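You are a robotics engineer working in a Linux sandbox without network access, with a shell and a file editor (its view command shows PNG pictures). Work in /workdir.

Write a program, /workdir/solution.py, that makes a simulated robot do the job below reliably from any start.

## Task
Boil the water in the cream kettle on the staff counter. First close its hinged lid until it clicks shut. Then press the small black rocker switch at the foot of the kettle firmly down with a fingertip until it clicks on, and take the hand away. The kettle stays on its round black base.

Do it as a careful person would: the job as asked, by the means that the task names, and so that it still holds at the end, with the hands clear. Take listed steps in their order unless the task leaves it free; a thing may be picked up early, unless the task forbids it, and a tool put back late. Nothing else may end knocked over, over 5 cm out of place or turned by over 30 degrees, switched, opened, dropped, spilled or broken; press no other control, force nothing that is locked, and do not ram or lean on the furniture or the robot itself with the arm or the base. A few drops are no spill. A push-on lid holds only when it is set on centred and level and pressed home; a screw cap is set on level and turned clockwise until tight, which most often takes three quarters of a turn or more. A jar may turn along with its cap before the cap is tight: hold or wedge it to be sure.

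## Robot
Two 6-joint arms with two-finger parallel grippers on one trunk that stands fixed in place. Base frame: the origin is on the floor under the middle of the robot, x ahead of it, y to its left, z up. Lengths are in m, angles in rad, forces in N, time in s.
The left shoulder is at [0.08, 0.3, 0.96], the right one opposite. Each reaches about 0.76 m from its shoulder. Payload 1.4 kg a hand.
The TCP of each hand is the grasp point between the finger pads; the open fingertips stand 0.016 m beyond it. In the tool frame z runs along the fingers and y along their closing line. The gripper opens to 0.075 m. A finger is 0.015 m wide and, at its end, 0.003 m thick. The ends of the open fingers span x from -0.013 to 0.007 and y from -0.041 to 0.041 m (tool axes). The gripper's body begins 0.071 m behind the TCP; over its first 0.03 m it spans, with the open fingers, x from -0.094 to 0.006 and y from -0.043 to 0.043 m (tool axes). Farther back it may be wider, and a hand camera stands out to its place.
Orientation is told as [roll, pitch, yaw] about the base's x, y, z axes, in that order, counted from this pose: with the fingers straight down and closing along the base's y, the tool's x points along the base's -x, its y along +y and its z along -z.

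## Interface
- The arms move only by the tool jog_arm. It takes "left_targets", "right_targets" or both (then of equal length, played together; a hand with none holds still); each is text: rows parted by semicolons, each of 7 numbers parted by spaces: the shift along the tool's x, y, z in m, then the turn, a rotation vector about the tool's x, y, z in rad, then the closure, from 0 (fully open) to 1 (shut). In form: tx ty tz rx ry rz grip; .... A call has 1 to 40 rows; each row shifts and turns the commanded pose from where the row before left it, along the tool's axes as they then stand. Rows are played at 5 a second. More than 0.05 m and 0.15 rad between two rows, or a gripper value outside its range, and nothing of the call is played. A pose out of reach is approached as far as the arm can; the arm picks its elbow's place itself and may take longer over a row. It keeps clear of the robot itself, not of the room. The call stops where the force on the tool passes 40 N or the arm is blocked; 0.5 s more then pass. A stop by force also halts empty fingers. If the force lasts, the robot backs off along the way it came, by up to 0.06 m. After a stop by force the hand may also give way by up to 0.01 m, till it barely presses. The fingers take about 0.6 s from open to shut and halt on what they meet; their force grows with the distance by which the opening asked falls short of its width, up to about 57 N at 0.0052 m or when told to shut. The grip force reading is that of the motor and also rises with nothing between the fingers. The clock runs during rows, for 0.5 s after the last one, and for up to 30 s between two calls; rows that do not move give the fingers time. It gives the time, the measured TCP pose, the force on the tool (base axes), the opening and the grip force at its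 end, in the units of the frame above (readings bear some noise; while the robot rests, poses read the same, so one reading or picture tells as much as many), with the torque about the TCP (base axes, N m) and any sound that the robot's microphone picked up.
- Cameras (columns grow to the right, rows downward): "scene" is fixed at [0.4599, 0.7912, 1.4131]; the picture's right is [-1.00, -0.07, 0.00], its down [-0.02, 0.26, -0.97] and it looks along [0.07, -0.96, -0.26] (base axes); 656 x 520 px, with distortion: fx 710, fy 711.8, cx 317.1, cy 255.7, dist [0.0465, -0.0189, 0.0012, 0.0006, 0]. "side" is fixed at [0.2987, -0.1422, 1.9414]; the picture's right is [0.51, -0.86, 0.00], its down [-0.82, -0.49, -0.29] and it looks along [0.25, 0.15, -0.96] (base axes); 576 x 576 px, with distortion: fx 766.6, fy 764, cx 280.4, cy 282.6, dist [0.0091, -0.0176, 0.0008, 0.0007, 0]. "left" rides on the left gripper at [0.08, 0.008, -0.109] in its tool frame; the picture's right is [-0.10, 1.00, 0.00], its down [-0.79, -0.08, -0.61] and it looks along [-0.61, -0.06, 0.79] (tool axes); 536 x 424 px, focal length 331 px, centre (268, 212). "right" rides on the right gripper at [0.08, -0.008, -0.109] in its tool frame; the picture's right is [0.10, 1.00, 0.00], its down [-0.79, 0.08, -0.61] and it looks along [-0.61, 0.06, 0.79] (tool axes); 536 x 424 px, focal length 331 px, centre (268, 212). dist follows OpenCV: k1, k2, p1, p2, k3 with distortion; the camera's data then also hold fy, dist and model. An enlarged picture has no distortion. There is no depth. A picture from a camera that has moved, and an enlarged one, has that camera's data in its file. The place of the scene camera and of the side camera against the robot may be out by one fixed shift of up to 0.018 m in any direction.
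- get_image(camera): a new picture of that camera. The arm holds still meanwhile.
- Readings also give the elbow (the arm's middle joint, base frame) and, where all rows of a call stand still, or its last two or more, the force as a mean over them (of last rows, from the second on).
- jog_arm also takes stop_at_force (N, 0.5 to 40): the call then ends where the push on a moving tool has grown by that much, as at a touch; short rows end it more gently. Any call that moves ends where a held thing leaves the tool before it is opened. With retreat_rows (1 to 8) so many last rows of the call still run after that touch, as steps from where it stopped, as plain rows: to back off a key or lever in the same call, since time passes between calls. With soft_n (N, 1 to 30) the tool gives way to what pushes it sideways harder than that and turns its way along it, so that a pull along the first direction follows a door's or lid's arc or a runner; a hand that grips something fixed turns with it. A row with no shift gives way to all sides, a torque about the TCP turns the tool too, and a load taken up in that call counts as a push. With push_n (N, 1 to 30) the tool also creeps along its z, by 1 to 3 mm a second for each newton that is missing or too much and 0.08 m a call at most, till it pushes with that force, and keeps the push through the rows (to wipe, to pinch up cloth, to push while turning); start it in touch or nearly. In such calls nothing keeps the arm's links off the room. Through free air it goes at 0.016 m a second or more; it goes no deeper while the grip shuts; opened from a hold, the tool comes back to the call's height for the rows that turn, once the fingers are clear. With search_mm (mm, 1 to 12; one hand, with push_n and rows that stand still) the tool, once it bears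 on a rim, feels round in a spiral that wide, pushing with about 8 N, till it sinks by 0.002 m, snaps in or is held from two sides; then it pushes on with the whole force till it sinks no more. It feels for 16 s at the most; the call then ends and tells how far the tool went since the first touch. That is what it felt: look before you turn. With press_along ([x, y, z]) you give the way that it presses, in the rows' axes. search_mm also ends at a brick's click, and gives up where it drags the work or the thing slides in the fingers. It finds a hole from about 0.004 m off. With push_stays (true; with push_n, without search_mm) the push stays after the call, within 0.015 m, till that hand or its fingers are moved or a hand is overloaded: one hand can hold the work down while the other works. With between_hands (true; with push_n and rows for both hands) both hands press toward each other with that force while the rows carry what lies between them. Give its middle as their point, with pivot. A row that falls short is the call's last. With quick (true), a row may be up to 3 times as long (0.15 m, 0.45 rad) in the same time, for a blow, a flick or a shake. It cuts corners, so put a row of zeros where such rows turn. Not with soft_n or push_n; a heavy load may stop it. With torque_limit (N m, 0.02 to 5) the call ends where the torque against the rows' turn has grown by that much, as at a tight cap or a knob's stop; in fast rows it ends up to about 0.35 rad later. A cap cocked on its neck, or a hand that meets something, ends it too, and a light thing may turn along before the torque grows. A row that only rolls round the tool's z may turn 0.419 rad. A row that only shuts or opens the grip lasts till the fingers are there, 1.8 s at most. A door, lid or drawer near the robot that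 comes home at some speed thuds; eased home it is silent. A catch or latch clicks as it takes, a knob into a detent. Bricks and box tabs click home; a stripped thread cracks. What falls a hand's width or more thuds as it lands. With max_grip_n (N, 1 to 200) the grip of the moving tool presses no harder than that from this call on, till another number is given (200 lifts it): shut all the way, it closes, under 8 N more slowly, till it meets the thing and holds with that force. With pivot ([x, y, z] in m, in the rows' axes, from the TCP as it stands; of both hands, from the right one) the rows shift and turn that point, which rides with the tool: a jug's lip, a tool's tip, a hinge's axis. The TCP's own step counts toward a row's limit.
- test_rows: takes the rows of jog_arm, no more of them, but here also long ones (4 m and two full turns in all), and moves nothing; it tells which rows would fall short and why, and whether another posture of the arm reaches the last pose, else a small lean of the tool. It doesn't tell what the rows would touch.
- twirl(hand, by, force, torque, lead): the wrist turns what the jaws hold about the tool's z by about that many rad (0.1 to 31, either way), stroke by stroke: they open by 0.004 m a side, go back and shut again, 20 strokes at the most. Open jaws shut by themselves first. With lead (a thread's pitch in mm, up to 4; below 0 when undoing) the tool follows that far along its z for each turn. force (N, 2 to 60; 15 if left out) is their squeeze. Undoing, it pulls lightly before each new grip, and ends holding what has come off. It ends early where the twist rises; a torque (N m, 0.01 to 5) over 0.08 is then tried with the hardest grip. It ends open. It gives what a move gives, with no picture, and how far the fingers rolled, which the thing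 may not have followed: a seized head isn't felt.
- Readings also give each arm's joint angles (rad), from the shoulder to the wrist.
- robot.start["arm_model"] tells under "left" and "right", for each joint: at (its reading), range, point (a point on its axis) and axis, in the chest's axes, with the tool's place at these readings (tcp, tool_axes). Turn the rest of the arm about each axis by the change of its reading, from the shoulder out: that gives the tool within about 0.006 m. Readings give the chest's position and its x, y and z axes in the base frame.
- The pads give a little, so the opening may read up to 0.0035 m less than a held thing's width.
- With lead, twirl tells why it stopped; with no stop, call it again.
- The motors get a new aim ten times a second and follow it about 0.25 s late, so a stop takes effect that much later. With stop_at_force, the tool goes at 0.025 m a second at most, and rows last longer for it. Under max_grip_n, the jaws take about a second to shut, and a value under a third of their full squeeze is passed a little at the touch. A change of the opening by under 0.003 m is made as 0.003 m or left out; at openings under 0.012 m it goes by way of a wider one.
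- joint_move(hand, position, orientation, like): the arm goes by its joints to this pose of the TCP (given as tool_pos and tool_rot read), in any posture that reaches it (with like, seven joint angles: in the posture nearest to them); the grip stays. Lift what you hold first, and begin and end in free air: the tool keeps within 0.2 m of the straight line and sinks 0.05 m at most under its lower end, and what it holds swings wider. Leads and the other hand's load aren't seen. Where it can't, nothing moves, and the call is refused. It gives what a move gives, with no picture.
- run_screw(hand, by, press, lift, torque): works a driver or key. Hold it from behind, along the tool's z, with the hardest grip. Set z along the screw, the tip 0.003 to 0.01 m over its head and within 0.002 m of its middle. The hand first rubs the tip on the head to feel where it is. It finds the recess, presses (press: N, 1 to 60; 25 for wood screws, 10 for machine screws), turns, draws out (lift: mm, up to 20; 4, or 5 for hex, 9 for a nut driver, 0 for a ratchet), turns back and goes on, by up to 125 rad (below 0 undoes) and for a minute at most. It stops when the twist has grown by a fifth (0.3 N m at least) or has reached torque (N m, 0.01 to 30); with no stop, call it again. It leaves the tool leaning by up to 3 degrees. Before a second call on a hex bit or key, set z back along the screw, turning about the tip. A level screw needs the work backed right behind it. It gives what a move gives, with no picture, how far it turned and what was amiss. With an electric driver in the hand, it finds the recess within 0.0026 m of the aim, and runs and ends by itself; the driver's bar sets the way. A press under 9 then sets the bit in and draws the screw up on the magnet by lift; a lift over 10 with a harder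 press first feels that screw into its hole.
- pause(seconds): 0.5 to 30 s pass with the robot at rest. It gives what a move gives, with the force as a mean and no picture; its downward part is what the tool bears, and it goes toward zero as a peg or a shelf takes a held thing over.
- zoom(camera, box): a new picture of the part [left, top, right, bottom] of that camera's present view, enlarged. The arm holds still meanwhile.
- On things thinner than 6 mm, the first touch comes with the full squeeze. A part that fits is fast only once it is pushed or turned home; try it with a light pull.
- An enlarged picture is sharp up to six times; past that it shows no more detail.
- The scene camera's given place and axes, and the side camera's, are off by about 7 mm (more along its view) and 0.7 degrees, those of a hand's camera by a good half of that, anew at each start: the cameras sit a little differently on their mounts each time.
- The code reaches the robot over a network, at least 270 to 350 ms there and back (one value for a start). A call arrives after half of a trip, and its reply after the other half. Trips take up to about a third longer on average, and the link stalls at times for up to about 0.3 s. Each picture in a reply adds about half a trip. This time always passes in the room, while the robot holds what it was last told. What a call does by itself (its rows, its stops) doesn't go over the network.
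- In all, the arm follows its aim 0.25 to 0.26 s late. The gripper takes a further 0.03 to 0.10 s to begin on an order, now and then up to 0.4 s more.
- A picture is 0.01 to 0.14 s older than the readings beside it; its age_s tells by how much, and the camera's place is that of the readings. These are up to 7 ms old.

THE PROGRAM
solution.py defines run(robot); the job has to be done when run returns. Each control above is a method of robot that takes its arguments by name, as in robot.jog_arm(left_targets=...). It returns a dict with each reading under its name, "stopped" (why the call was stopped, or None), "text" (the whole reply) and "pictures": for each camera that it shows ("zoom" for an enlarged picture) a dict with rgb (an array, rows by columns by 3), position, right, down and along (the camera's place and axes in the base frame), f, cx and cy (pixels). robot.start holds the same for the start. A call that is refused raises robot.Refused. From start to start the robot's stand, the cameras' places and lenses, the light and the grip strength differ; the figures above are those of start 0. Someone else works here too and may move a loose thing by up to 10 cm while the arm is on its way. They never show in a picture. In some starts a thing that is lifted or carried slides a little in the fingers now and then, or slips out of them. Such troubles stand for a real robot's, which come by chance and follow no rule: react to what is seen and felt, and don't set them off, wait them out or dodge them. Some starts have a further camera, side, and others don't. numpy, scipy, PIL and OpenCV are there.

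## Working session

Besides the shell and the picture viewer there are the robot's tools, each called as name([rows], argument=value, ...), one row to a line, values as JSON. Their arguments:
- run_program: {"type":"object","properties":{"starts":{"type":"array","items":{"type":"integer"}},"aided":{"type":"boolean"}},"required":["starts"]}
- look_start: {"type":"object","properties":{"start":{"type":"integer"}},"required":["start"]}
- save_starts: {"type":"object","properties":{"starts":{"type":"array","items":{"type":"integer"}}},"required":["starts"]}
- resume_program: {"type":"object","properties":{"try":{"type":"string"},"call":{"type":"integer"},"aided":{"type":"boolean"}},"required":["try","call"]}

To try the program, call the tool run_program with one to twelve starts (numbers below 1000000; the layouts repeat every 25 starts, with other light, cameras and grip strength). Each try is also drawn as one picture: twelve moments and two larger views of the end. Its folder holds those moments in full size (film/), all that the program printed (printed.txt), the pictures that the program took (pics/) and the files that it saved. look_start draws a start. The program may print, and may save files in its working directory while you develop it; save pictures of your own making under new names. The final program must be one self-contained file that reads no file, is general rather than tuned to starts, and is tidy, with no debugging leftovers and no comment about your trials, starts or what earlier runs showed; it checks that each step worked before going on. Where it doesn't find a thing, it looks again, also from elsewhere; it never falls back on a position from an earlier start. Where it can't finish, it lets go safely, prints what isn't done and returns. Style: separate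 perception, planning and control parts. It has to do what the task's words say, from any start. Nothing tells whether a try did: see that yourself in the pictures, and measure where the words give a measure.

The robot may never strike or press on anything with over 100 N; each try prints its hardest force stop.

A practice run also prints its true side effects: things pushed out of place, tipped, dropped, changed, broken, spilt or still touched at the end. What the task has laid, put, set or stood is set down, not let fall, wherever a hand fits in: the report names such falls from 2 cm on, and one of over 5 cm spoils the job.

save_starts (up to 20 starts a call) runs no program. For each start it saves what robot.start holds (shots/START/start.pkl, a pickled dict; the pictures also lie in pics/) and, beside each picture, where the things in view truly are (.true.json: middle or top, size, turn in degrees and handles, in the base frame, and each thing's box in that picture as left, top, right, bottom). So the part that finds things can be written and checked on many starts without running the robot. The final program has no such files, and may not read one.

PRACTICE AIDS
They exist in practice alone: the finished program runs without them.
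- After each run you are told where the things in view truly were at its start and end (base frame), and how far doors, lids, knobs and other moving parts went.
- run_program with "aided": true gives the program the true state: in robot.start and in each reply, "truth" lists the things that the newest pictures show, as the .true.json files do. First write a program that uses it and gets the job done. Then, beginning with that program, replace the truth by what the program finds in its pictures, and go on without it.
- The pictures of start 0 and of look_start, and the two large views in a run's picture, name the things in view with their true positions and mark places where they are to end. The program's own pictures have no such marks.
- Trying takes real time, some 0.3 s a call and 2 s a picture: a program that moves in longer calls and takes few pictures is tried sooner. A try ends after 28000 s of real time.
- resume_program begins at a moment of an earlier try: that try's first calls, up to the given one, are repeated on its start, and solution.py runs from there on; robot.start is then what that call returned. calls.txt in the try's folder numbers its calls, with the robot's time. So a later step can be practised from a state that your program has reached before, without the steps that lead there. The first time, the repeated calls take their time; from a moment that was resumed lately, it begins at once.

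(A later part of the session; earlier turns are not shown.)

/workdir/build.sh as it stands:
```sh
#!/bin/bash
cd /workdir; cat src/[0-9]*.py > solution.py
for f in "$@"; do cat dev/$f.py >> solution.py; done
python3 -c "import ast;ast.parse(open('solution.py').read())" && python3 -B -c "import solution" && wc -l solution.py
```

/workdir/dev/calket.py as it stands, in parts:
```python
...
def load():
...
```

```bash
cd /workdir && grep -A36 switch_route runs/027_start17/trace.txt | cut -c1-190; echo; grep -A40 switch_route runs/020_start17/trace.txt | grep -B3 -A3 " F " | cut -c1-150; grep -l "force on the tool passed" runs/*/printed.txt runs/*/trace.txt 2>/dev/null
```

```text
switch_route ('right', 25, 48)
     move right 71.3 sw[192.5  -8.3 125.4] [-0.8, 1.0, 1.8] 
   stayed left True 237/242 0.6 [-0.6  0.1  0. ] -0.1
   refine right f331 True 294/323 s0.2 [0.686 0.001 0.868] [90.3  0.2  1.1] [-3. -4. -0.] [-0.3  2.4 -3.7] glow 4 tip sw[192.8  -7.5 125.3] true -0.0 0.0
     move right 75.0 sw[113.   -1.1  61.1] [-6.7, -3.0, -1.3] 
   stayed left True 211/241 0.6 [-0.6  0.1  0. ] -0.1
   refine right f331 True 318/343 s0.5 [0.686 0.002 0.868] [90.4  0.2 -2. ] [-3. -4. -0.] [-0.2  2.4 -3.7] glow 7 tip sw[113.6  -0.1  61.2] true -0.0 0.0
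     move right 77.2 sw[112.6   0.2  53.1] [-6.1, -2.9, -0.9] 
     move right 78.3 sw[110.    0.4  51.1] [-5.6, -2.6, -1.4] 
     move right 79.3 sw[108.1   0.5  48.1] [2.0, 0.9, 2.1] 
     move right 80.4 sw[108.3  -0.2  41.5] [3.8, 1.5, 3.4] 
    F [ 0.8  0.5 -1.5]
     move right 81.8 sw[108.5   0.2  40.1] [-3.1, -1.7, 2.3] 
    F [ 1.7  1.  -3. ]
     move right 83.2 sw[108.4  -0.4  40.1] [-1.9, -0.6, 4.2] 
    F [ 2.5  1.5 -4.5]
     move right 84.8 sw[108.3  -1.3  38.5] [-0.6, -0.8, 6.0] 
    F [ 3.4  2.  -6. ]
   !! move the right arm stopped: stopped in row 3 (right hand): the force on the tool passed its limit at 40 N (the readings are from after the stop); the commanded pose is now the measured
   !! press the right arm stopped: stopped in row 3 (right hand): the force on the tool passed its limit at 40 N (the readings are from after the stop); the commanded pose is now the measure
     move right 88.1 sw[120.7  -0.6  50.7] [7.4, 4.4, 0.7] 
     move right 89.9 sw[133.8  -2.7  77.7] [0.0, 0.1, -3.3] 
     move right 91.8 sw[232.1 -11.2  96.9] [4.8, 2.4, 0.5] 
     move right 93.7 [-125.2  253.3  198.4] [-4.1, -2.6, -5.8] 
     move right 95.9 [-125.5  253.5  201.6] [0.0, 0.4, -3.2] 
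   follow right f331 True 244/296 s0.4 [0.685 0.001 0.868] [90.2 -0.9 -2. ] [-3. -4. -0.] [-0.1  2.4 -3.5] glow 33 tip [-126.3  252.5  201.8] true -0.0 14.0
   follow right f550 True 369/447 s0.2 [0.685 0.001 0.868] [90.2 -0.1 -1.8] [-3. -4. -1.] [-0.1  2.4 -3.4] glow 50 tip [-126.1  252.8  201.9] true -0.0 14.0
     move left 98.1 [126.7 255.7 205.9] [1.0, 0.3, -0.1] 
   follow left f331 True 254/291 s0.4 [0.686 0.001 0.868] [90.3  0.4  2.2] [ 3. -3. -4.] [-1.1  0.9  1.1] glow 27 tip [127.  255.8 206.2] true -0.0 14.0
   follow left f554 True 429/475 s1.4 [0.685 0.001 0.868] [90.3  0.2 14.5] [ 3. -3. -3.] [-1.1  0.9  1.1] glow 52 tip [127.4 255.6 205.8] true -0.0 14.0

     move right 120.8 sw[109.8   1.   46.2] [4.9, 3.4, 1.8] 
     move right 121.8 sw[109.5   0.6  41. ] [6.7, 3.4, 2.0] 
   stayed left True 198/253 0.2 [-0.2  0.1 -0.1] 0.1
    F [ 0.8  0.5 -1.5]
     move right 123.9 sw[109.9  -0.1  39.6] [2.6, 1.5, 1.9] 
    F [ 1.7  1.  -3. ]
     move right 125.3 sw[110.3  -0.3  39.2] [-1.2, -0.3, 0.9] 
    F [ 2.5  1.5 -4.5]
     move right 126.8 sw[109.7  -1.1  38. ] [-1.5, -0.3, 3.5] 
    F [ 3.4  2.  -6. ]
     move right 128.3 sw[111.1  -0.2  29.4] [-1.1, -0.1, 2.4] click
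     move right 129.9 sw[112.8   0.3  33.7] [3.7, 1.3, -2.0] 
     move right 131.8 sw[123.1  -0.1  58.9] [0.9, 0.0, -3.2] 
runs/012_start20/printed.txt
runs/027_start17/printed.txt
runs/012_start20/trace.txt
runs/027_start17/trace.txt
```

View /workdir/runs/027_start17/film.png

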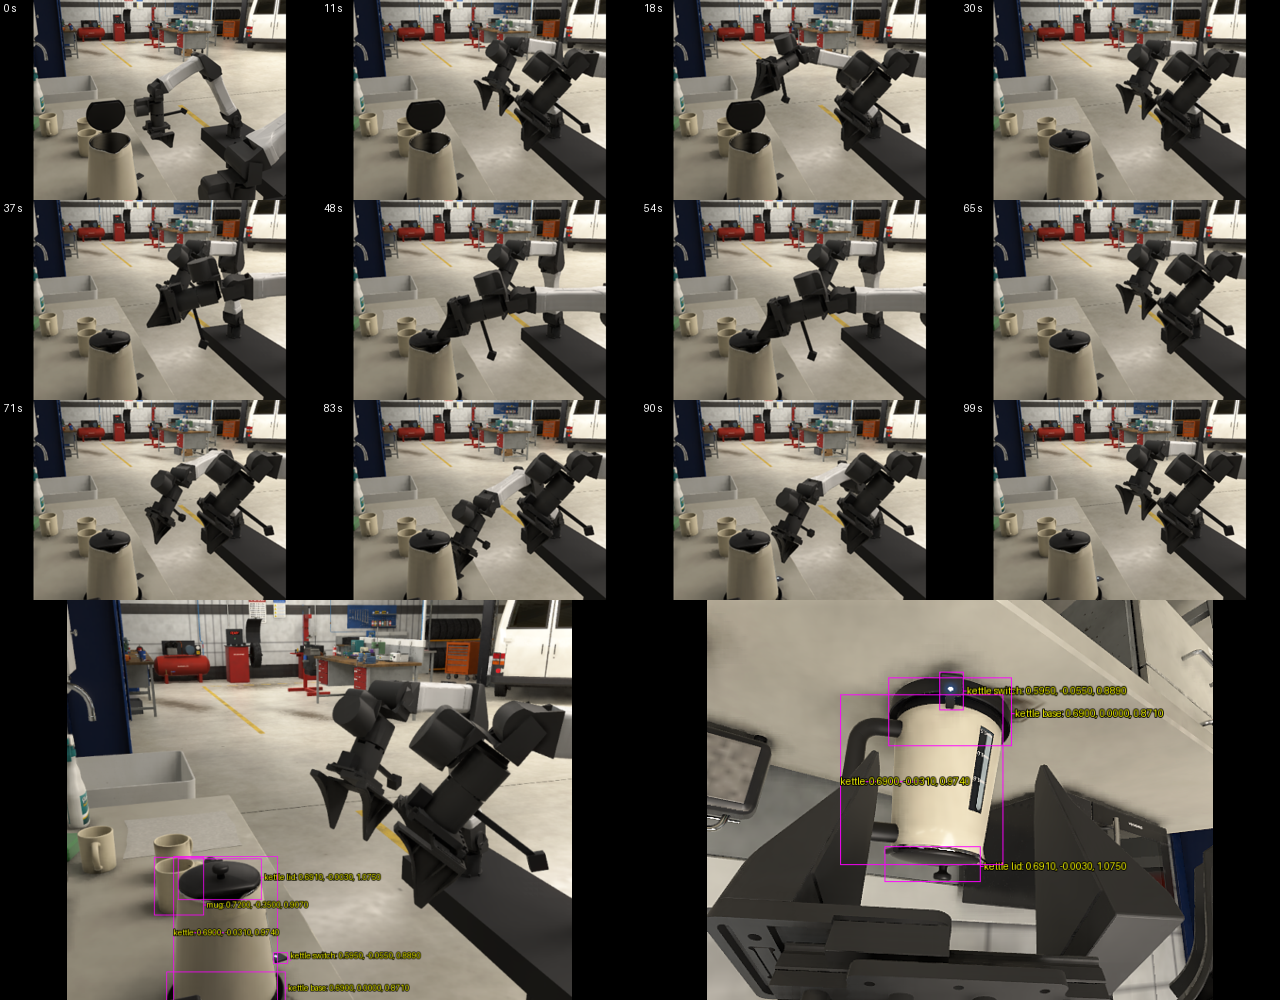

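```bash
cd /workdir && python3 -B - <<'E'
import pickle
for n,k,r in pickle.load(open('runs/027_start17/log.pkl','rb')):
    if r.get('stopped'): print(n,r['t'],r.get('heard'),r['right_force'],r['right_tool_pos'])
E
./build.sh && cp solution.py dev/final_v3.txt && rm -rf dev/src_v3 && cp -r src dev/src_v3 && grep -c "_wrap\|truth\|pickle" solution.py
```

```text
jog_arm 86.2 click [1.6, 0.9, 0.2] [0.5878, -0.0504, 0.9197]
970 solution.py
0
```

run_program(starts=[63,64,65,66,67,68,69,71,72,73,74,75], aided=false)

```text
start 63: the program ran to its end; ended at 105 s after 78 calls; force stops 0; side effects: none; picture: runs/028_start63/film.png
truly, at the start (base frame, m): kettle lid middle [0.691, -0.003, 1.132], turned to 81.8 degrees (shut 0.0, open 82.0); kettle switch middle [0.593, -0.005, 0.898], turned to -0.0 degrees (shut 0.0, open 14.0); mug middle [0.72, -0.3, 0.907], turned -155.0 degrees; mug middle [0.72, -0.45, 0.907], turned -129.0 degrees; microwave timer dial middle [0.74, 0.427, 0.957], turned to 0.0 degrees (shut 0.0, open 300.0); kettle base middle [0.69, 0.05, 0.871], turned -90.0 degrees; microwave power dial middle [0.74, 0.427, 1.054], turned to 180.0 degrees (shut 0.0, open 180.0); kettle middle [0.69, 0.019, 0.974], turned -90.0 degrees
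truly, at the end (base frame, m): kettle lid middle [0.691, 0.047, 1.075], turned to -0.0 degrees (shut 0.0, open 82.0); kettle switch middle [0.595, -0.005, 0.889], turned to 14.0 degrees (shut 0.0, open 14.0); kettle middle [0.69, 0.019, 0.974], turned -90.0 degrees; kettle base middle [0.69, 0.05, 0.871], turned -90.0 degrees; mug middle [0.72, -0.3, 0.907], turned -155.0 degrees; microwave power dial middle [0.74, 0.427, 1.054], turned to 180.0 degrees (shut 0.0, open 180.0); microwave timer dial middle [0.74, 0.427, 0.957], turned to 0.0 degrees (shut 0.0, open 300.0)
truly, parts that move: kettle lid turns from 0 (shut) to 82 (open) degrees: 81.8 at the start, -0 to 81.8 on the way, -0 at the end; kettle switch turns from 0 (shut) to 14 (open) degrees: -0 at the start, -0 to 14 on the way, 14 at the end; microwave timer dial turns from 0 (shut) to 300 (open) degrees: 0 at the start, 0 to 0 on the way, 0 at the end; microwave power dial turns from 0 (shut) to 180 (open) degrees: 180 at the start, 180 to 180 on the way, 180 at the end
Done: the lid is latched, the kettle is switched on and the hands are clear.

start 64: the program ran to its end; ended at 108 s after 78 calls; force stops 0; side effects: none; picture: runs/028_start64/film.png
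truly, at the start (base frame, m): kettle lid middle [0.691, -0.053, 1.132], turned to 81.8 degrees (shut 0.0, open 82.0); kettle switch middle [0.593, -0.055, 0.898], turned to -0.0 degrees (shut 0.0, open 14.0); mug middle [0.72, -0.35, 0.907], turned -155.0 degrees; microwave timer dial middle [0.74, 0.377, 0.957], turned to 0.0 degrees (shut 0.0, open 300.0); mug middle [0.72, -0.5, 0.907], turned -129.0 degrees; microwave power dial middle [0.74, 0.377, 1.054], turned to 180.0 degrees (shut 0.0, open 180.0); kettle middle [0.69, -0.031, 0.974], turned -90.0 degrees; kettle base middle [0.69, 0.0, 0.871], turned -90.0 degrees; spoon drawer middle [0.718, 0.55, 0.718], slid to 0.0 (shut 0.0, open 0.36)
truly, at the end (base frame, m): kettle lid middle [0.691, -0.003, 1.075], turned to -0.0 degrees (shut 0.0, open 82.0); kettle switch middle [0.595, -0.055, 0.889], turned to 14.0 degrees (shut 0.0, open 14.0); kettle middle [0.69, -0.031, 0.974], turned -90.0 degrees; kettle base middle [0.69, 0.0, 0.871], turned -90.0 degrees; microwave power dial middle [0.74, 0.377, 1.054], turned to 180.0 degrees (shut 0.0, open 180.0); mug middle [0.72, -0.35, 0.907], turned -155.0 degrees; microwave timer dial middle [0.74, 0.377, 0.957], turned to 0.0 degrees (shut 0.0, open 300.0)
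truly, parts that move: kettle lid turns from 0 (shut) to 82 (open) degrees: 81.8 at the start, -0 to 81.8 on the way, -0 at the end; kettle switch turns from 0 (shut) to 14 (open) degrees: -0 at the start, -0 to 14 on the way, 14 at the end; microwave timer dial turns from 0 (shut) to 300 (open) degrees: 0 at the start, 0 to 0 on the way, 0 at the end; microwave power dial turns from 0 (shut) to 180 (open) degrees: 180 at the start, 180 to 180 on the way, 180 at the end; spoon drawer slides from 0 (shut) to 360 (open) mm: 0 at the start, 0 to 0 on the way, 0 at the end
Done: the lid is latched, the kettle is switched on and the hands are clear.

start 65: the program ran to its end; ended at 108 s after 78 calls; force stops 0; side effects: none; picture: runs/028_start65/film.png
truly, at the start (base frame, m): kettle lid middle [0.691, -0.003, 1.132], turned to 81.8 degrees (shut 0.0, open 82.0); kettle switch middle [0.593, -0.005, 0.898], turned to -0.0 degrees (shut 0.0, open 14.0); mug middle [0.72, -0.3, 0.907], turned -155.0 degrees; mug middle [0.72, -0.45, 0.907], turned -129.0 degrees; microwave timer dial middle [0.74, 0.427, 0.957], turned to 0.0 degrees (shut 0.0, open 300.0); kettle base middle [0.69, 0.05, 0.871], turned -90.0 degrees; microwave power dial middle [0.74, 0.427, 1.054], turned to 180.0 degrees (shut 0.0, open 180.0); kettle middle [0.69, 0.019, 0.974], turned -90.0 degrees
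truly, at the end (base frame, m): kettle lid middle [0.691, 0.047, 1.075], turned to -0.0 degrees (shut 0.0, open 82.0); kettle switch middle [0.595, -0.005, 0.889], turned to 14.0 degrees (shut 0.0, open 14.0); kettle middle [0.69, 0.019, 0.974], turned -90.0 degrees; kettle base middle [0.69, 0.05, 0.871], turned -90.0 degrees; mug middle [0.72, -0.3, 0.907], turned -155.0 degrees; microwave power dial middle [0.74, 0.427, 1.054], turned to 180.0 degrees (shut 0.0, open 180.0)
truly, parts that move: kettle lid turns from 0 (shut) to 82 (open) degrees: 81.8 at the start, -0 to 81.8 on the way, -0 at the end; kettle switch turns from 0 (shut) to 14 (open) degrees: -0 at the start, -0 to 14 on the way, 14 at the end; microwave timer dial turns from 0 (shut) to 300 (open) degrees: 0 at the start, 0 to 0 on the way, 0 at the end; microwave power dial turns from 0 (shut) to 180 (open) degrees: 180 at the start, 180 to 180 on the way, 180 at the end
Done: the lid is latched, the kettle is switched on and the hands are clear.

start 66: the program ran to its end; ended at 111 s after 80 calls; force stops 1, the hardest at 40 N; side effects: none; picture: runs/028_start66/film.png
truly, at the start (base frame, m): kettle lid middle [0.691, -0.053, 1.132], turned to 81.8 degrees (shut 0.0, open 82.0); kettle switch middle [0.593, -0.055, 0.898], turned to -0.0 degrees (shut 0.0, open 14.0); microwave timer dial middle [0.74, 0.377, 0.957], turned to 0.0 degrees (shut 0.0, open 300.0); microwave power dial middle [0.74, 0.377, 1.054], turned to 180.0 degrees (shut 0.0, open 180.0); kettle middle [0.69, -0.031, 0.974], turned -90.0 degrees; kettle base middle [0.69, 0.0, 0.871], turned -90.0 degrees; spoon drawer middle [0.718, 0.55, 0.718], slid to 0.0 (shut 0.0, open 0.36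)
truly, at the end (base frame, m): kettle lid middle [0.691, -0.003, 1.075], turned to -0.0 degrees (shut 0.0, open 82.0); kettle switch middle [0.595, -0.055, 0.889], turned to 14.0 degrees (shut 0.0, open 14.0); kettle middle [0.69, -0.031, 0.974], turned -90.0 degrees; kettle base middle [0.69, 0.0, 0.871], turned -90.0 degrees; microwave power dial middle [0.74, 0.377, 1.054], turned to 180.0 degrees (shut 0.0, open 180.0); mug middle [0.72, -0.35, 0.907], turned -155.0 degrees; microwave timer dial middle [0.74, 0.377, 0.957], turned to 0.0 degrees (shut 0.0, open 300.0)
truly, parts that move: kettle lid turns from 0 (shut) to 82 (open) degrees: 81.8 at the start, -0 to 81.8 on the way, -0 at the end; kettle switch turns from 0 (shut) to 14 (open) degrees: -0 at the start, -0 to 14 on the way, 14 at the end; microwave timer dial turns from 0 (shut) to 300 (open) degrees: 0 at the start, 0 to 0 on the way, 0 at the end; microwave power dial turns from 0 (shut) to 180 (open) degrees: 180 at the start, 180 to 180 on the way, 180 at the end; spoon drawer slides from 0 (shut) to 360 (open) mm: 0 at the start, 0 to 0 on the way, 0 at the end
While trying to switch the kettle on, the right arm stopped: stopped in row 5 (right hand): the force on the tool passed its limit at 40 N (the readings are from after the stop); the commanded pose is now the measured one; looking again.
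Done: the lid is latched, the kettle is switched on and the hands are clear.

start 67: the program ran to its end; ended at 101 s after 75 calls; force stops 0; side effects: none; picture: runs/028_start67/film.png
truly, at the start (base frame, m): kettle lid middle [0.691, -0.053, 1.132], turned to 81.8 degrees (shut 0.0, open 82.0); kettle switch middle [0.593, -0.055, 0.898], turned to -0.0 degrees (shut 0.0, open 14.0); mug middle [0.72, -0.35, 0.907], turned -155.0 degrees; microwave timer dial middle [0.74, 0.377, 0.957], turned to 0.0 degrees (shut 0.0, open 300.0); mug middle [0.72, -0.5, 0.907], turned -129.0 degrees; microwave power dial middle [0.74, 0.377, 1.054], turned to 180.0 degrees (shut 0.0, open 180.0); kettle middle [0.69, -0.031, 0.974], turned -90.0 degrees; kettle base middle [0.69, 0.0, 0.871], turned -90.0 degrees; spoon drawer middle [0.718, 0.55, 0.718], slid to 0.0 (shut 0.0, open 0.36)
truly, at the end (base frame, m): kettle lid middle [0.691, -0.003, 1.075], turned to -0.0 degrees (shut 0.0, open 82.0); kettle switch middle [0.594, -0.055, 0.889], turned to 14.0 degrees (shut 0.0, open 14.0); kettle middle [0.69, -0.031, 0.974], turned -90.0 degrees; kettle base middle [0.69, 0.0, 0.871], turned -90.0 degrees; microwave power dial middle [0.74, 0.377, 1.054], turned to 180.0 degrees (shut 0.0, open 180.0); mug middle [0.72, -0.35, 0.907], turned -155.0 degrees; microwave timer dial middle [0.74, 0.377, 0.957], turned to 0.0 degrees (shut 0.0, open 300.0)
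truly, parts that move: kettle lid turns from 0 (shut) to 82 (open) degrees: 81.8 at the start, -0 to 81.8 on the way, -0 at the end; kettle switch turns from 0 (shut) to 14 (open) degrees: -0 at the start, -0 to 14 on the way, 14 at the end; microwave timer dial turns from 0 (shut) to 300 (open) degrees: 0 at the start, 0 to 0 on the way, 0 at the end; microwave power dial turns from 0 (shut) to 180 (open) degrees: 180 at the start, 180 to 180 on the way, 180 at the end; spoon drawer slides from 0 (shut) to 360 (open) mm: 0 at the start, 0 to 0 on the way, 0 at the end
Done: the lid is latched, the kettle is switched on and the hands are clear.

start 68: the program ran to its end; ended at 103 s after 79 calls; force stops 0; side effects: none; picture: runs/028_start68/film.png
truly, at the start (base frame, m): kettle lid middle [0.691, -0.053, 1.132], turned to 81.8 degrees (shut 0.0, open 82.0); kettle switch middle [0.593, -0.055, 0.898], turned to -0.0 degrees (shut 0.0, open 14.0); mug middle [0.72, -0.35, 0.907], turned -155.0 degrees; microwave timer dial middle [0.74, 0.377, 0.957], turned to 0.0 degrees (shut 0.0, open 300.0); mug middle [0.72, -0.5, 0.907], turned -129.0 degrees; microwave power dial middle [0.74, 0.377, 1.054], turned to 180.0 degrees (shut 0.0, open 180.0); kettle middle [0.69, -0.031, 0.974], turned -90.0 degrees; kettle base middle [0.69, 0.0, 0.871], turned -90.0 degrees; spoon drawer middle [0.718, 0.55, 0.718], slid to 0.0 (shut 0.0, open 0.36)
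truly, at the end (base frame, m): kettle lid middle [0.691, -0.003, 1.075], turned to -0.0 degrees (shut 0.0, open 82.0); kettle switch middle [0.595, -0.055, 0.889], turned to 14.0 degrees (shut 0.0, open 14.0); kettle middle [0.69, -0.031, 0.974], turned -90.0 degrees; kettle base middle [0.69, 0.0, 0.871], turned -90.0 degrees; microwave power dial middle [0.74, 0.377, 1.054], turned to 180.0 degrees (shut 0.0, open 180.0); mug middle [0.72, -0.35, 0.907], turned -155.0 degrees; microwave timer dial middle [0.74, 0.377, 0.957], turned to 0.0 degrees (shut 0.0, open 300.0)
truly, parts that move: kettle lid turns from 0 (shut) to 82 (open) degrees: 81.8 at the start, -0 to 81.8 on the way, -0 at the end; kettle switch turns from 0 (shut) to 14 (open) degrees: -0 at the start, -0 to 14 on the way, 14 at the end; microwave timer dial turns from 0 (shut) to 300 (open) degrees: 0 at the start, 0 to 0 on the way, 0 at the end; microwave power dial turns from 0 (shut) to 180 (open) degrees: 180 at the start, 180 to 180 on the way, 180 at the end; spoon drawer slides from 0 (shut) to 360 (open) mm: 0 at the start, 0 to 0 on the way, 0 at the end
Done: the lid is latched, the kettle is switched on and the hands are clear.

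start 69: the program ran to its end; ended at 108 s after 76 calls; force stops 0; side effects: none; picture: runs/028_start69/film.png
truly, at the start (base frame, m): kettle lid middle [0.691, -0.053, 1.132], turned to 81.8 degrees (shut 0.0, open 82.0); kettle switch middle [0.593, -0.055, 0.898], turned to -0.0 degrees (shut 0.0, open 14.0); microwave timer dial middle [0.74, 0.377, 0.957], turned to 0.0 degrees (shut 0.0, open 300.0); mug middle [0.72, -0.5, 0.907], turned -129.0 degrees; microwave power dial middle [0.74, 0.377, 1.054], turned to 180.0 degrees (shut 0.0, open 180.0); kettle middle [0.69, -0.031, 0.974], turned -90.0 degrees; kettle base middle [0.69, 0.0, 0.871], turned -90.0 degrees; spoon drawer middle [0.718, 0.55, 0.718], slid to 0.0 (shut 0.0, open 0.36)
truly, at the end (base frame, m): kettle lid middle [0.691, -0.004, 1.075], turned to -0.0 degrees (shut 0.0, open 82.0); kettle switch middle [0.594, -0.055, 0.889], turned to 14.0 degrees (shut 0.0, open 14.0); kettle middle [0.69, -0.032, 0.974], turned -90.0 degrees; kettle base middle [0.69, 0.0, 0.871], turned -90.0 degrees; microwave power dial middle [0.74, 0.377, 1.054], turned to 180.0 degrees (shut 0.0, open 180.0); mug middle [0.72, -0.35, 0.907], turned -155.0 degrees; microwave timer dial middle [0.74, 0.377, 0.957], turned to 0.0 degrees (shut 0.0, open 300.0)
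truly, parts that move: kettle lid turns from 0 (shut) to 82 (open) degrees: 81.8 at the start, -0 to 81.8 on the way, -0 at the end; kettle switch turns from 0 (shut) to 14 (open) degrees: -0 at the start, -0 to 14 on the way, 14 at the end; microwave timer dial turns from 0 (shut) to 300 (open) degrees: 0 at the start, 0 to 0 on the way, 0 at the end; microwave power dial turns from 0 (shut) to 180 (open) degrees: 180 at the start, 180 to 180 on the way, 180 at the end; spoon drawer slides from 0 (shut) to 360 (open) mm: 0 at the start, 0 to 0 on the way, 0 at the end
Done: the lid is latched, the kettle is switched on and the hands are clear.

start 71: the program ran to its end; ended at 106 s after 78 calls; force stops 0; side effects: none; picture: runs/028_start71/film.png
truly, at the start (base frame, m): kettle lid middle [0.691, -0.053, 1.132], turned to 81.8 degrees (shut 0.0, open 82.0); kettle switch middle [0.593, -0.055, 0.898], turned to -0.0 degrees (shut 0.0, open 14.0); mug middle [0.72, -0.35, 0.907], turned -155.0 degrees; microwave timer dial middle [0.74, 0.377, 0.957], turned to 0.0 degrees (shut 0.0, open 300.0); mug middle [0.72, -0.5, 0.907], turned -129.0 degrees; microwave power dial middle [0.74, 0.377, 1.054], turned to 180.0 degrees (shut 0.0, open 180.0); kettle middle [0.69, -0.031, 0.974], turned -90.0 degrees; kettle base middle [0.69, 0.0, 0.871], turned -90.0 degrees; spoon drawer middle [0.718, 0.55, 0.718], slid to 0.0 (shut 0.0, open 0.36)
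truly, at the end (base frame, m): kettle lid middle [0.691, -0.003, 1.075], turned to -0.0 degrees (shut 0.0, open 82.0); kettle switch middle [0.595, -0.055, 0.889], turned to 14.0 degrees (shut 0.0, open 14.0); kettle middle [0.69, -0.031, 0.974], turned -90.0 degrees; kettle base middle [0.69, 0.0, 0.871], turned -90.0 degrees; microwave power dial middle [0.74, 0.377, 1.054], turned to 180.0 degrees (shut 0.0, open 180.0); mug middle [0.72, -0.35, 0.907], turned -155.0 degrees; microwave timer dial middle [0.74, 0.377, 0.957], turned to 0.0 degrees (shut 0.0, open 300.0)
truly, parts that move: kettle lid turns from 0 (shut) to 82 (open) degrees: 81.8 at the start, -0 to 81.8 on the way, -0 at the end; kettle switch turns from 0 (shut) to 14 (open) degrees: -0 at the start, -0 to 14 on the way, 14 at the end; microwave timer dial turns from 0 (shut) to 300 (open) degrees: 0 at the start, 0 to 0 on the way, 0 at the end; microwave power dial turns from 0 (shut) to 180 (open) degrees: 180 at the start, 180 to 180 on the way, 180 at the end; spoon drawer slides from 0 (shut) to 360 (open) mm: 0 at the start, 0 to 0 on the way, 0 at the end
Done: the lid is latched, the kettle is switched on and the hands are clear.

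start 72: the program ran to its end; ended at 107 s after 76 calls; force stops 0; side effects: none; picture: runs/028_start72/film.png
truly, at the start (base frame, m): kettle lid middle [0.691, -0.053, 1.132], turned to 81.8 degrees (shut 0.0, open 82.0); kettle switch middle [0.593, -0.055, 0.898], turned to -0.0 degrees (shut 0.0, open 14.0); mug middle [0.72, -0.35, 0.907], turned -155.0 degrees; microwave timer dial middle [0.74, 0.377, 0.957], turned to 0.0 degrees (shut 0.0, open 300.0); mug middle [0.72, -0.5, 0.907], turned -129.0 degrees; microwave power dial middle [0.74, 0.377, 1.054], turned to 180.0 degrees (shut 0.0, open 180.0); kettle middle [0.69, -0.031, 0.974], turned -90.0 degrees; kettle base middle [0.69, 0.0, 0.871], turned -90.0 degrees; spoon drawer middle [0.718, 0.55, 0.718], slid to 0.0 (shut 0.0, open 0.36)
truly, at the end (base frame, m): kettle lid middle [0.691, -0.003, 1.075], turned to -0.0 degrees (shut 0.0, open 82.0); kettle switch middle [0.595, -0.055, 0.889], turned to 14.0 degrees (shut 0.0, open 14.0); kettle middle [0.69, -0.031, 0.974], turned -90.0 degrees; kettle base middle [0.69, 0.0, 0.871], turned -90.0 degrees; microwave power dial middle [0.74, 0.377, 1.054], turned to 180.0 degrees (shut 0.0, open 180.0); mug middle [0.72, -0.35, 0.907], turned -155.0 degrees; microwave timer dial middle [0.74, 0.377, 0.957], turned to 0.0 degrees (shut 0.0, open 300.0)
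truly, parts that move: kettle lid turns from 0 (shut) to 82 (open) degrees: 81.8 at the start, -0 to 81.8 on the way, -0 at the end; kettle switch turns from 0 (shut) to 14 (open) degrees: -0 at the start, -0 to 14 on the way, 14 at the end; microwave timer dial turns from 0 (shut) to 300 (open) degrees: 0 at the start, 0 to 0 on the way, 0 at the end; microwave power dial turns from 0 (shut) to 180 (open) degrees: 180 at the start, 180 to 180 on the way, 180 at the end; spoon drawer slides from 0 (shut) to 360 (open) mm: 0 at the start, 0 to 0 on the way, 0 at the end
Done: the lid is latched, the kettle is switched on and the hands are clear.

start 73: the program ran to its end; ended at 102 s after 75 calls; force stops 0; side effects: none; picture: runs/028_start73/film.png
truly, at the start (base frame, m): kettle lid middle [0.691, -0.053, 1.132], turned to 81.8 degrees (shut 0.0, open 82.0); kettle switch middle [0.593, -0.055, 0.898], turned to -0.0 degrees (shut 0.0, open 14.0); mug middle [0.72, -0.35, 0.907], turned -155.0 degrees; microwave timer dial middle [0.74, 0.377, 0.957], turned to 0.0 degrees (shut 0.0, open 300.0); mug middle [0.72, -0.5, 0.907], turned -129.0 degrees; microwave power dial middle [0.74, 0.377, 1.054], turned to 180.0 degrees (shut 0.0, open 180.0); kettle middle [0.69, -0.031, 0.974], turned -90.0 degrees; kettle base middle [0.69, 0.0, 0.871], turned -90.0 degrees; spoon drawer middle [0.718, 0.55, 0.718], slid to 0.0 (shut 0.0, open 0.36)
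truly, at the end (base frame, m): kettle lid middle [0.691, -0.003, 1.075], turned to -0.0 degrees (shut 0.0, open 82.0); kettle switch middle [0.595, -0.055, 0.889], turned to 14.0 degrees (shut 0.0, open 14.0); kettle middle [0.69, -0.031, 0.974], turned -90.0 degrees; kettle base middle [0.69, 0.0, 0.871], turned -90.0 degrees; microwave power dial middle [0.74, 0.377, 1.054], turned to 180.0 degrees (shut 0.0, open 180.0); microwave timer dial middle [0.74, 0.377, 0.957], turned to 0.0 degrees (shut 0.0, open 300.0); mug middle [0.72, -0.35, 0.907], turned -155.0 degrees
truly, parts that move: kettle lid turns from 0 (shut) to 82 (open) degrees: 81.8 at the start, -0 to 81.8 on the way, -0 at the end; kettle switch turns from 0 (shut) to 14 (open) degrees: -0 at the start, -0 to 14 on the way, 14 at the end; microwave timer dial turns from 0 (shut) to 300 (open) degrees: 0 at the start, 0 to 0 on the way, 0 at the end; microwave power dial turns from 0 (shut) to 180 (open) degrees: 180 at the start, 180 to 180 on the way, 180 at the end; spoon drawer slides from 0 (shut) to 360 (open) mm: 0 at the start, 0 to 0 on the way, 0 at the end
Done: the lid is latched, the kettle is switched on and the hands are clear.

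start 74: the program ran to its end; ended at 106 s after 76 calls; force stops 0; side effects: none; picture: runs/028_start74/film.png
truly, at the start (base frame, m): kettle lid middle [0.691, -0.053, 1.132], turned to 81.8 degrees (shut 0.0, open 82.0); kettle switch middle [0.593, -0.055, 0.898], turned to -0.0 degrees (shut 0.0, open 14.0); mug middle [0.72, -0.35, 0.907], turned -155.0 degrees; microwave timer dial middle [0.74, 0.377, 0.957], turned to 0.0 degrees (shut 0.0, open 300.0); mug middle [0.72, -0.5, 0.907], turned -129.0 degrees; microwave power dial middle [0.74, 0.377, 1.054], turned to 180.0 degrees (shut 0.0, open 180.0); kettle middle [0.69, -0.031, 0.974], turned -90.0 degrees; kettle base middle [0.69, 0.0, 0.871], turned -90.0 degrees; spoon drawer middle [0.718, 0.55, 0.718], slid to 0.0 (shut 0.0, open 0.36)
truly, at the end (base frame, m): kettle lid middle [0.691, -0.003, 1.075], turned to -0.0 degrees (shut 0.0, open 82.0); kettle switch middle [0.594, -0.055, 0.889], turned to 14.0 degrees (shut 0.0, open 14.0); kettle middle [0.69, -0.031, 0.974], turned -90.0 degrees; kettle base middle [0.69, 0.0, 0.871], turned -90.0 degrees; microwave power dial middle [0.74, 0.377, 1.054], turned to 180.0 degrees (shut 0.0, open 180.0); mug middle [0.72, -0.35, 0.907], turned -155.0 degrees; microwave timer dial middle [0.74, 0.377, 0.957], turned to 0.0 degrees (shut 0.0, open 300.0)
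truly, parts that move: kettle lid turns from 0 (shut) to 82 (open) degrees: 81.8 at the start, -0 to 81.8 on the way, -0 at the end; kettle switch turns from 0 (shut) to 14 (open) degrees: -0 at the start, -0 to 14 on the way, 14 at the end; microwave timer dial turns from 0 (shut) to 300 (open) degrees: 0 at the start, 0 to 0 on the way, 0 at the end; microwave power dial turns from 0 (shut) to 180 (open) degrees: 180 at the start, 180 to 180 on the way, 180 at the end; spoon drawer slides from 0 (shut) to 360 (open) mm: 0 at the start, 0 to 0 on the way, 0 at the end
Done: the lid is latched, the kettle is switched on and the hands are clear.

start 75: the program ran to its end; ended at 103 s after 76 calls; force stops 0; side effects: none; picture: runs/028_start75/film.png
truly, at the start (base frame, m): kettle lid middle [0.691, -0.103, 1.132], turned to 81.8 degrees (shut 0.0, open 82.0); kettle switch middle [0.593, -0.105, 0.898], turned to -0.0 degrees (shut 0.0, open 14.0); mug middle [0.72, -0.4, 0.907], turned -155.0 degrees; microwave timer dial middle [0.74, 0.326, 0.957], turned to 0.0 degrees (shut 0.0, open 300.0); kettle middle [0.69, -0.081, 0.974], turned -90.0 degrees; microwave power dial middle [0.74, 0.326, 1.054], turned to 180.0 degrees (shut 0.0, open 180.0); kettle base middle [0.69, -0.05, 0.871], turned -90.0 degrees; mug middle [0.72, -0.55, 0.907], turned -129.0 degrees; spoon drawer middle [0.718, 0.5, 0.718], slid to 0.0 (shut 0.0, open 0.36)
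truly, at the end (base frame, m): kettle lid middle [0.691, -0.053, 1.075], turned to -0.0 degrees (shut 0.0, open 82.0); kettle switch middle [0.595, -0.105, 0.889], turned to 14.0 degrees (shut 0.0, open 14.0); kettle middle [0.69, -0.081, 0.974], turned -90.0 degrees; kettle base middle [0.69, -0.05, 0.871], turned -90.0 degrees; microwave power dial middle [0.74, 0.326, 1.054], turned to 180.0 degrees (shut 0.0, open 180.0); microwave timer dial middle [0.74, 0.326, 0.957], turned to 0.0 degrees (shut 0.0, open 300.0); mug middle [0.72, -0.4, 0.907], turned -155.0 degrees
truly, parts that move: kettle lid turns from 0 (shut) to 82 (open) degrees: 81.8 at the start, -0 to 81.8 on the way, -0 at the end; kettle switch turns from 0 (shut) to 14 (open) degrees: -0 at the start, -0 to 14 on the way, 14 at the end; microwave timer dial turns from 0 (shut) to 300 (open) degrees: 0 at the start, 0 to 0 on the way, 0 at the end; microwave power dial turns from 0 (shut) to 180 (open) degrees: 180 at the start, 180 to 180 on the way, 180 at the end; spoon drawer slides from 0 (shut) to 360 (open) mm: 0 at the start, 0 to 0 on the way, 0 at the end
Done: the lid is latched, the kettle is switched on and the hands are clear.
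```

```bash
cd /workdir && python3 -B - <<'E'
import pickle
for run in ('027_start17','012_start20'):
    L=[x for x in pickle.load(open(f'runs/{run}/log.pkl','rb')) if x[0] not in('fit','start')]
    i=[j for j,x in enumerate(L) if x[2].get('stopped')][0]
    for j in range(i-2,i+1):
        n,k,r=L[j];print(run,j+1,n,r['t'],r.get('heard'),r['right_force'],r['right_tool_pos'],r['right_tool_rot'],r['right_joint angles'])
    print(L[i][1]);print(L[i][2]['text'][:250])
E
grep -A30 switch_route runs/012_start20/trace.txt | grep -B8 -m1 '!!' | cut -c1-120
```

```text
027_start17 61 jog_arm 83.2 None [-1.9, -0.6, 4.2] [0.5873, -0.0503, 0.9262] [0.002, -0.75, 0.445] [0.442, 0.752, 0.0, 1.141, 0.497, 1.567, -0.002]
027_start17 62 jog_arm 84.8 None [-0.6, -0.8, 6.0] [0.5869, -0.0495, 0.9246] [0.002, -0.75, 0.445] [0.443, 0.754, 0.0, 1.145, 0.494, 1.569, -0.002]
027_start17 63 jog_arm 86.2 click [1.6, 0.9, 0.2] [0.5878, -0.0504, 0.9197] [0.0, -0.745, 0.443] [0.442, 0.761, 0.0, 1.148, 0.485, 1.569, -0.002]
{'right_targets': '0.00196 -0.00028 0.00150 -0.00064 0.00467 -0.00001 1.00000; 0.00195 -0.00028 0.00151 -0.00064 0.00467 -0.00001 1.00000; 0.00195 -0.00028 0.00152 -0.00064 0.00467 -0.00001 1.00000'}
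t: 86.2
left_tool_pos: [0.4292, 0.1259, 1.0904]
left_tool_rot: [0.0, -0.663, -0.447]
left_force: [0.4, 0.3, 1.9]
left_torque: [0.01, 0.02, 0.0]
left_grip_width: 0.0751
left_finger_force: 0.2
left_joint angles: [0.44, 0.143, 0.0, 1.321, 1.014, 1.567, 
012_start20 108 jog_arm 137.5 None [-6.2, -4.5, 3.8] [0.5867, -0.0507, 0.9264] [0.0, -0.737, 0.438] [0.443, 0.761, 0.0, 1.117, 0.527, 1.574, 0.003]
012_start20 109 jog_arm 138.8 None [0.2, 0.3, 4.7] [0.5868, -0.0512, 0.9238] [0.0, -0.737, 0.438] [0.442, 0.763, 0.0, 1.126, 0.517, 1.573, 0.003]
012_start20 110 jog_arm 139.9 click [2.1, 1.4, -1.1] [0.5878, -0.0505, 0.9192] [0.002, -0.731, 0.436] [0.442, 0.775, 0.0, 1.119, 0.517, 1.573, 0.003]
{'right_targets': '0.00581 -0.00012 0.00202 -0.00003 0.01782 0.00005 1.00000; 0.00577 -0.00012 0.00212 -0.00003 0.01782 0.00005 1.00000'}
t: 139.9
left_tool_pos: [0.4402, 0.1164, 1.0984]
left_tool_rot: [-0.002, -0.669, -0.454]
left_force: [-0.3, 0.2, -0.3]
left_torque: [0.0, -0.03, 0.02]
left_grip_width: 0.075
left_finger_force: 0.0
left_joint angles: [0.449, 0.208, 0.0, 1.211, 1.052, 
switch_route ('right', 28, 40)
     move right 111.9 sw[194.7  -1.5 122.9] [-7.9, -5.5, -3.2] 
   stayed left False 31/278 16.1 [-10.   12.5  -0. ] 0.5
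     move right 114.3 [-97.  176.6 140.3] [0.2, 0.3, -2.4] 
     move right 116.2 [-142.5  266.   158.4] [7.1, 2.8, 3.4] 
     move right 117.8 [-141.3  247.9  205.9] [-9.4, -4.1, -8.6] 
   !! perform the kettle didn't show where it had been
```

```bash
cd /workdir && cat > solution.py <<'E'
def run(robot):
    r = robot.jog_arm(right_targets='0.00196 -0.00028 0.00150 -0.00064 0.00467 -0.00001 1.00000; 0.00195 -0.00028 0.00151 -0.00064 0.00467 -0.00001 1.00000; 0.00195 -0.00028 0.00152 -0.00064 0.00467 -0.00001 1.00000')
    print(r['t'], r['stopped'], r.get('heard'), r['right_force'], r['right_tool_pos'])
    robot.zoom(camera='left', box=[120, 30, 340, 250])
E
```

```text
(no output)
```

resume_program(try="027_start17", call=62, aided=true)

```text
start 17: the program ran to its end; ended at 87 s after 2 calls; force stops 1, the hardest at 40 N; side effects: none; picture: runs/029_start17/film.png
truly, at the start (base frame, m): kettle lid middle [0.691, -0.053, 1.132], turned to 81.8 degrees (shut 0.0, open 82.0); kettle switch middle [0.593, -0.055, 0.898], turned to -0.0 degrees (shut 0.0, open 14.0); mug middle [0.72, -0.35, 0.907], turned -155.0 degrees; microwave timer dial middle [0.74, 0.377, 0.957], turned to 0.0 degrees (shut 0.0, open 300.0); mug middle [0.72, -0.5, 0.907], turned -129.0 degrees; microwave power dial middle [0.74, 0.377, 1.054], turned to 180.0 degrees (shut 0.0, open 180.0); kettle middle [0.69, -0.031, 0.974], turned -90.0 degrees; kettle base middle [0.69, 0.0, 0.871], turned -90.0 degrees; spoon drawer middle [0.718, 0.55, 0.718], slid to 0.0 (shut 0.0, open 0.36)
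truly, at the end (base frame, m): kettle lid middle [0.691, -0.003, 1.075], turned to -0.0 degrees (shut 0.0, open 82.0); kettle switch middle [0.595, -0.055, 0.889], turned to 14.0 degrees (shut 0.0, open 14.0); kettle middle [0.69, -0.031, 0.974], turned -90.0 degrees; kettle base middle [0.69, 0.0, 0.871], turned -90.0 degrees; mug middle [0.72, -0.35, 0.907], turned -155.0 degrees; microwave power dial middle [0.74, 0.377, 1.054], turned to 180.0 degrees (shut 0.0, open 180.0); microwave timer dial middle [0.74, 0.377, 0.957], turned to 0.0 degrees (shut 0.0, open 300.0)
truly, parts that move: kettle lid turns from 0 (shut) to 82 (open) degrees: 81.8 at the start, -0 to 81.8 on the way, -0 at the end; kettle switch turns from 0 (shut) to 14 (open) degrees: -0 at the start, -0 to 14 on the way, 14 at the end; microwave timer dial turns from 0 (shut) to 300 (open) degrees: 0 at the start, 0 to 0 on the way, 0 at the end; microwave power dial turns from 0 (shut) to 180 (open) degrees: 180 at the start, 180 to 180 on the way, 180 at the end; spoon drawer slides from 0 (shut) to 360 (open) mm: 0 at the start, 0 to 0 on the way, 0 at the end
86.2 stopped in row 3 (right hand): the force on the tool passed its limit at 40 N (the readings are from after the stop); the commanded pose is now the measured one click [0.9, 1.1, 0.1] [0.5879, -0.0506, 0.9196]
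```

```bash
cd /workdir && ls runs/029_start17/pics runs/029_start17/film; sed -i "s/1.00000')/1.00000', stop_at_force=12)/" solution.py; python3 - <<'E'
from PIL import Image
import glob
fs=sorted(glob.glob('/workdir/runs/029_start17/pics/*zoom.png'))
Image.open(fs[-1]).save('/workdir/pics/stop17.png')
E
```

```text
runs/029_start17/film:
00_0s.png
01_6s.png
02_18s.png
03_24s.png
04_30s.png
05_43s.png
06_48s.png
07_59s.png
08_65s.png
09_71s.png
10_83s.png
11_87s.png

runs/029_start17/pics:
079_zoom.json
079_zoom.png
```

View /workdir/pics/stop17.png

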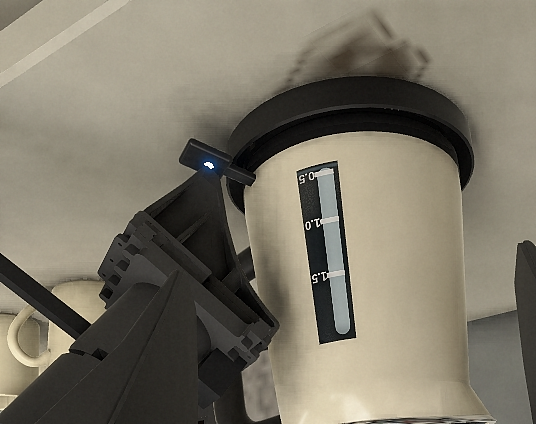

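resume_program(try="027_start17", call=62, aided=true)

```text
start 17: the program ran to its end; ended at 87 s after 2 calls; force stops 1, the hardest at 40 N; side effects: none; picture: runs/030_start17/film.png
truly, at the start (base frame, m): kettle lid middle [0.691, -0.053, 1.132], turned to 81.8 degrees (shut 0.0, open 82.0); kettle switch middle [0.593, -0.055, 0.898], turned to -0.0 degrees (shut 0.0, open 14.0); mug middle [0.72, -0.35, 0.907], turned -155.0 degrees; microwave timer dial middle [0.74, 0.377, 0.957], turned to 0.0 degrees (shut 0.0, open 300.0); mug middle [0.72, -0.5, 0.907], turned -129.0 degrees; microwave power dial middle [0.74, 0.377, 1.054], turned to 180.0 degrees (shut 0.0, open 180.0); kettle middle [0.69, -0.031, 0.974], turned -90.0 degrees; kettle base middle [0.69, 0.0, 0.871], turned -90.0 degrees; spoon drawer middle [0.718, 0.55, 0.718], slid to 0.0 (shut 0.0, open 0.36)
truly, at the end (base frame, m): kettle lid middle [0.691, -0.003, 1.075], turned to -0.0 degrees (shut 0.0, open 82.0); kettle switch middle [0.595, -0.055, 0.889], turned to 14.0 degrees (shut 0.0, open 14.0); kettle middle [0.69, -0.031, 0.974], turned -90.0 degrees; kettle base middle [0.69, 0.0, 0.871], turned -90.0 degrees; mug middle [0.72, -0.35, 0.907], turned -155.0 degrees; microwave power dial middle [0.74, 0.377, 1.054], turned to 180.0 degrees (shut 0.0, open 180.0); microwave timer dial middle [0.74, 0.377, 0.957], turned to 0.0 degrees (shut 0.0, open 300.0)
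truly, parts that move: kettle lid turns from 0 (shut) to 82 (open) degrees: 81.8 at the start, -0 to 81.8 on the way, -0 at the end; kettle switch turns from 0 (shut) to 14 (open) degrees: -0 at the start, -0 to 14 on the way, 14 at the end; microwave timer dial turns from 0 (shut) to 300 (open) degrees: 0 at the start, 0 to 0 on the way, 0 at the end; microwave power dial turns from 0 (shut) to 180 (open) degrees: 180 at the start, 180 to 180 on the way, 180 at the end; spoon drawer slides from 0 (shut) to 360 (open) mm: 0 at the start, 0 to 0 on the way, 0 at the end
86.2 stopped in row 3 (right hand): the force on the tool passed its limit at 40 N (the readings are from after the stop); the commanded pose is now the measured one click [0.9, 1.1, 0.1] [0.5879, -0.0506, 0.9196]
```

```bash
cd /workdir && ./build.sh && cmp solution.py dev/final_v3.txt && cmp solution.py runs/028_start63/solution.py && echo same
```

```text
970 solution.py
same
```

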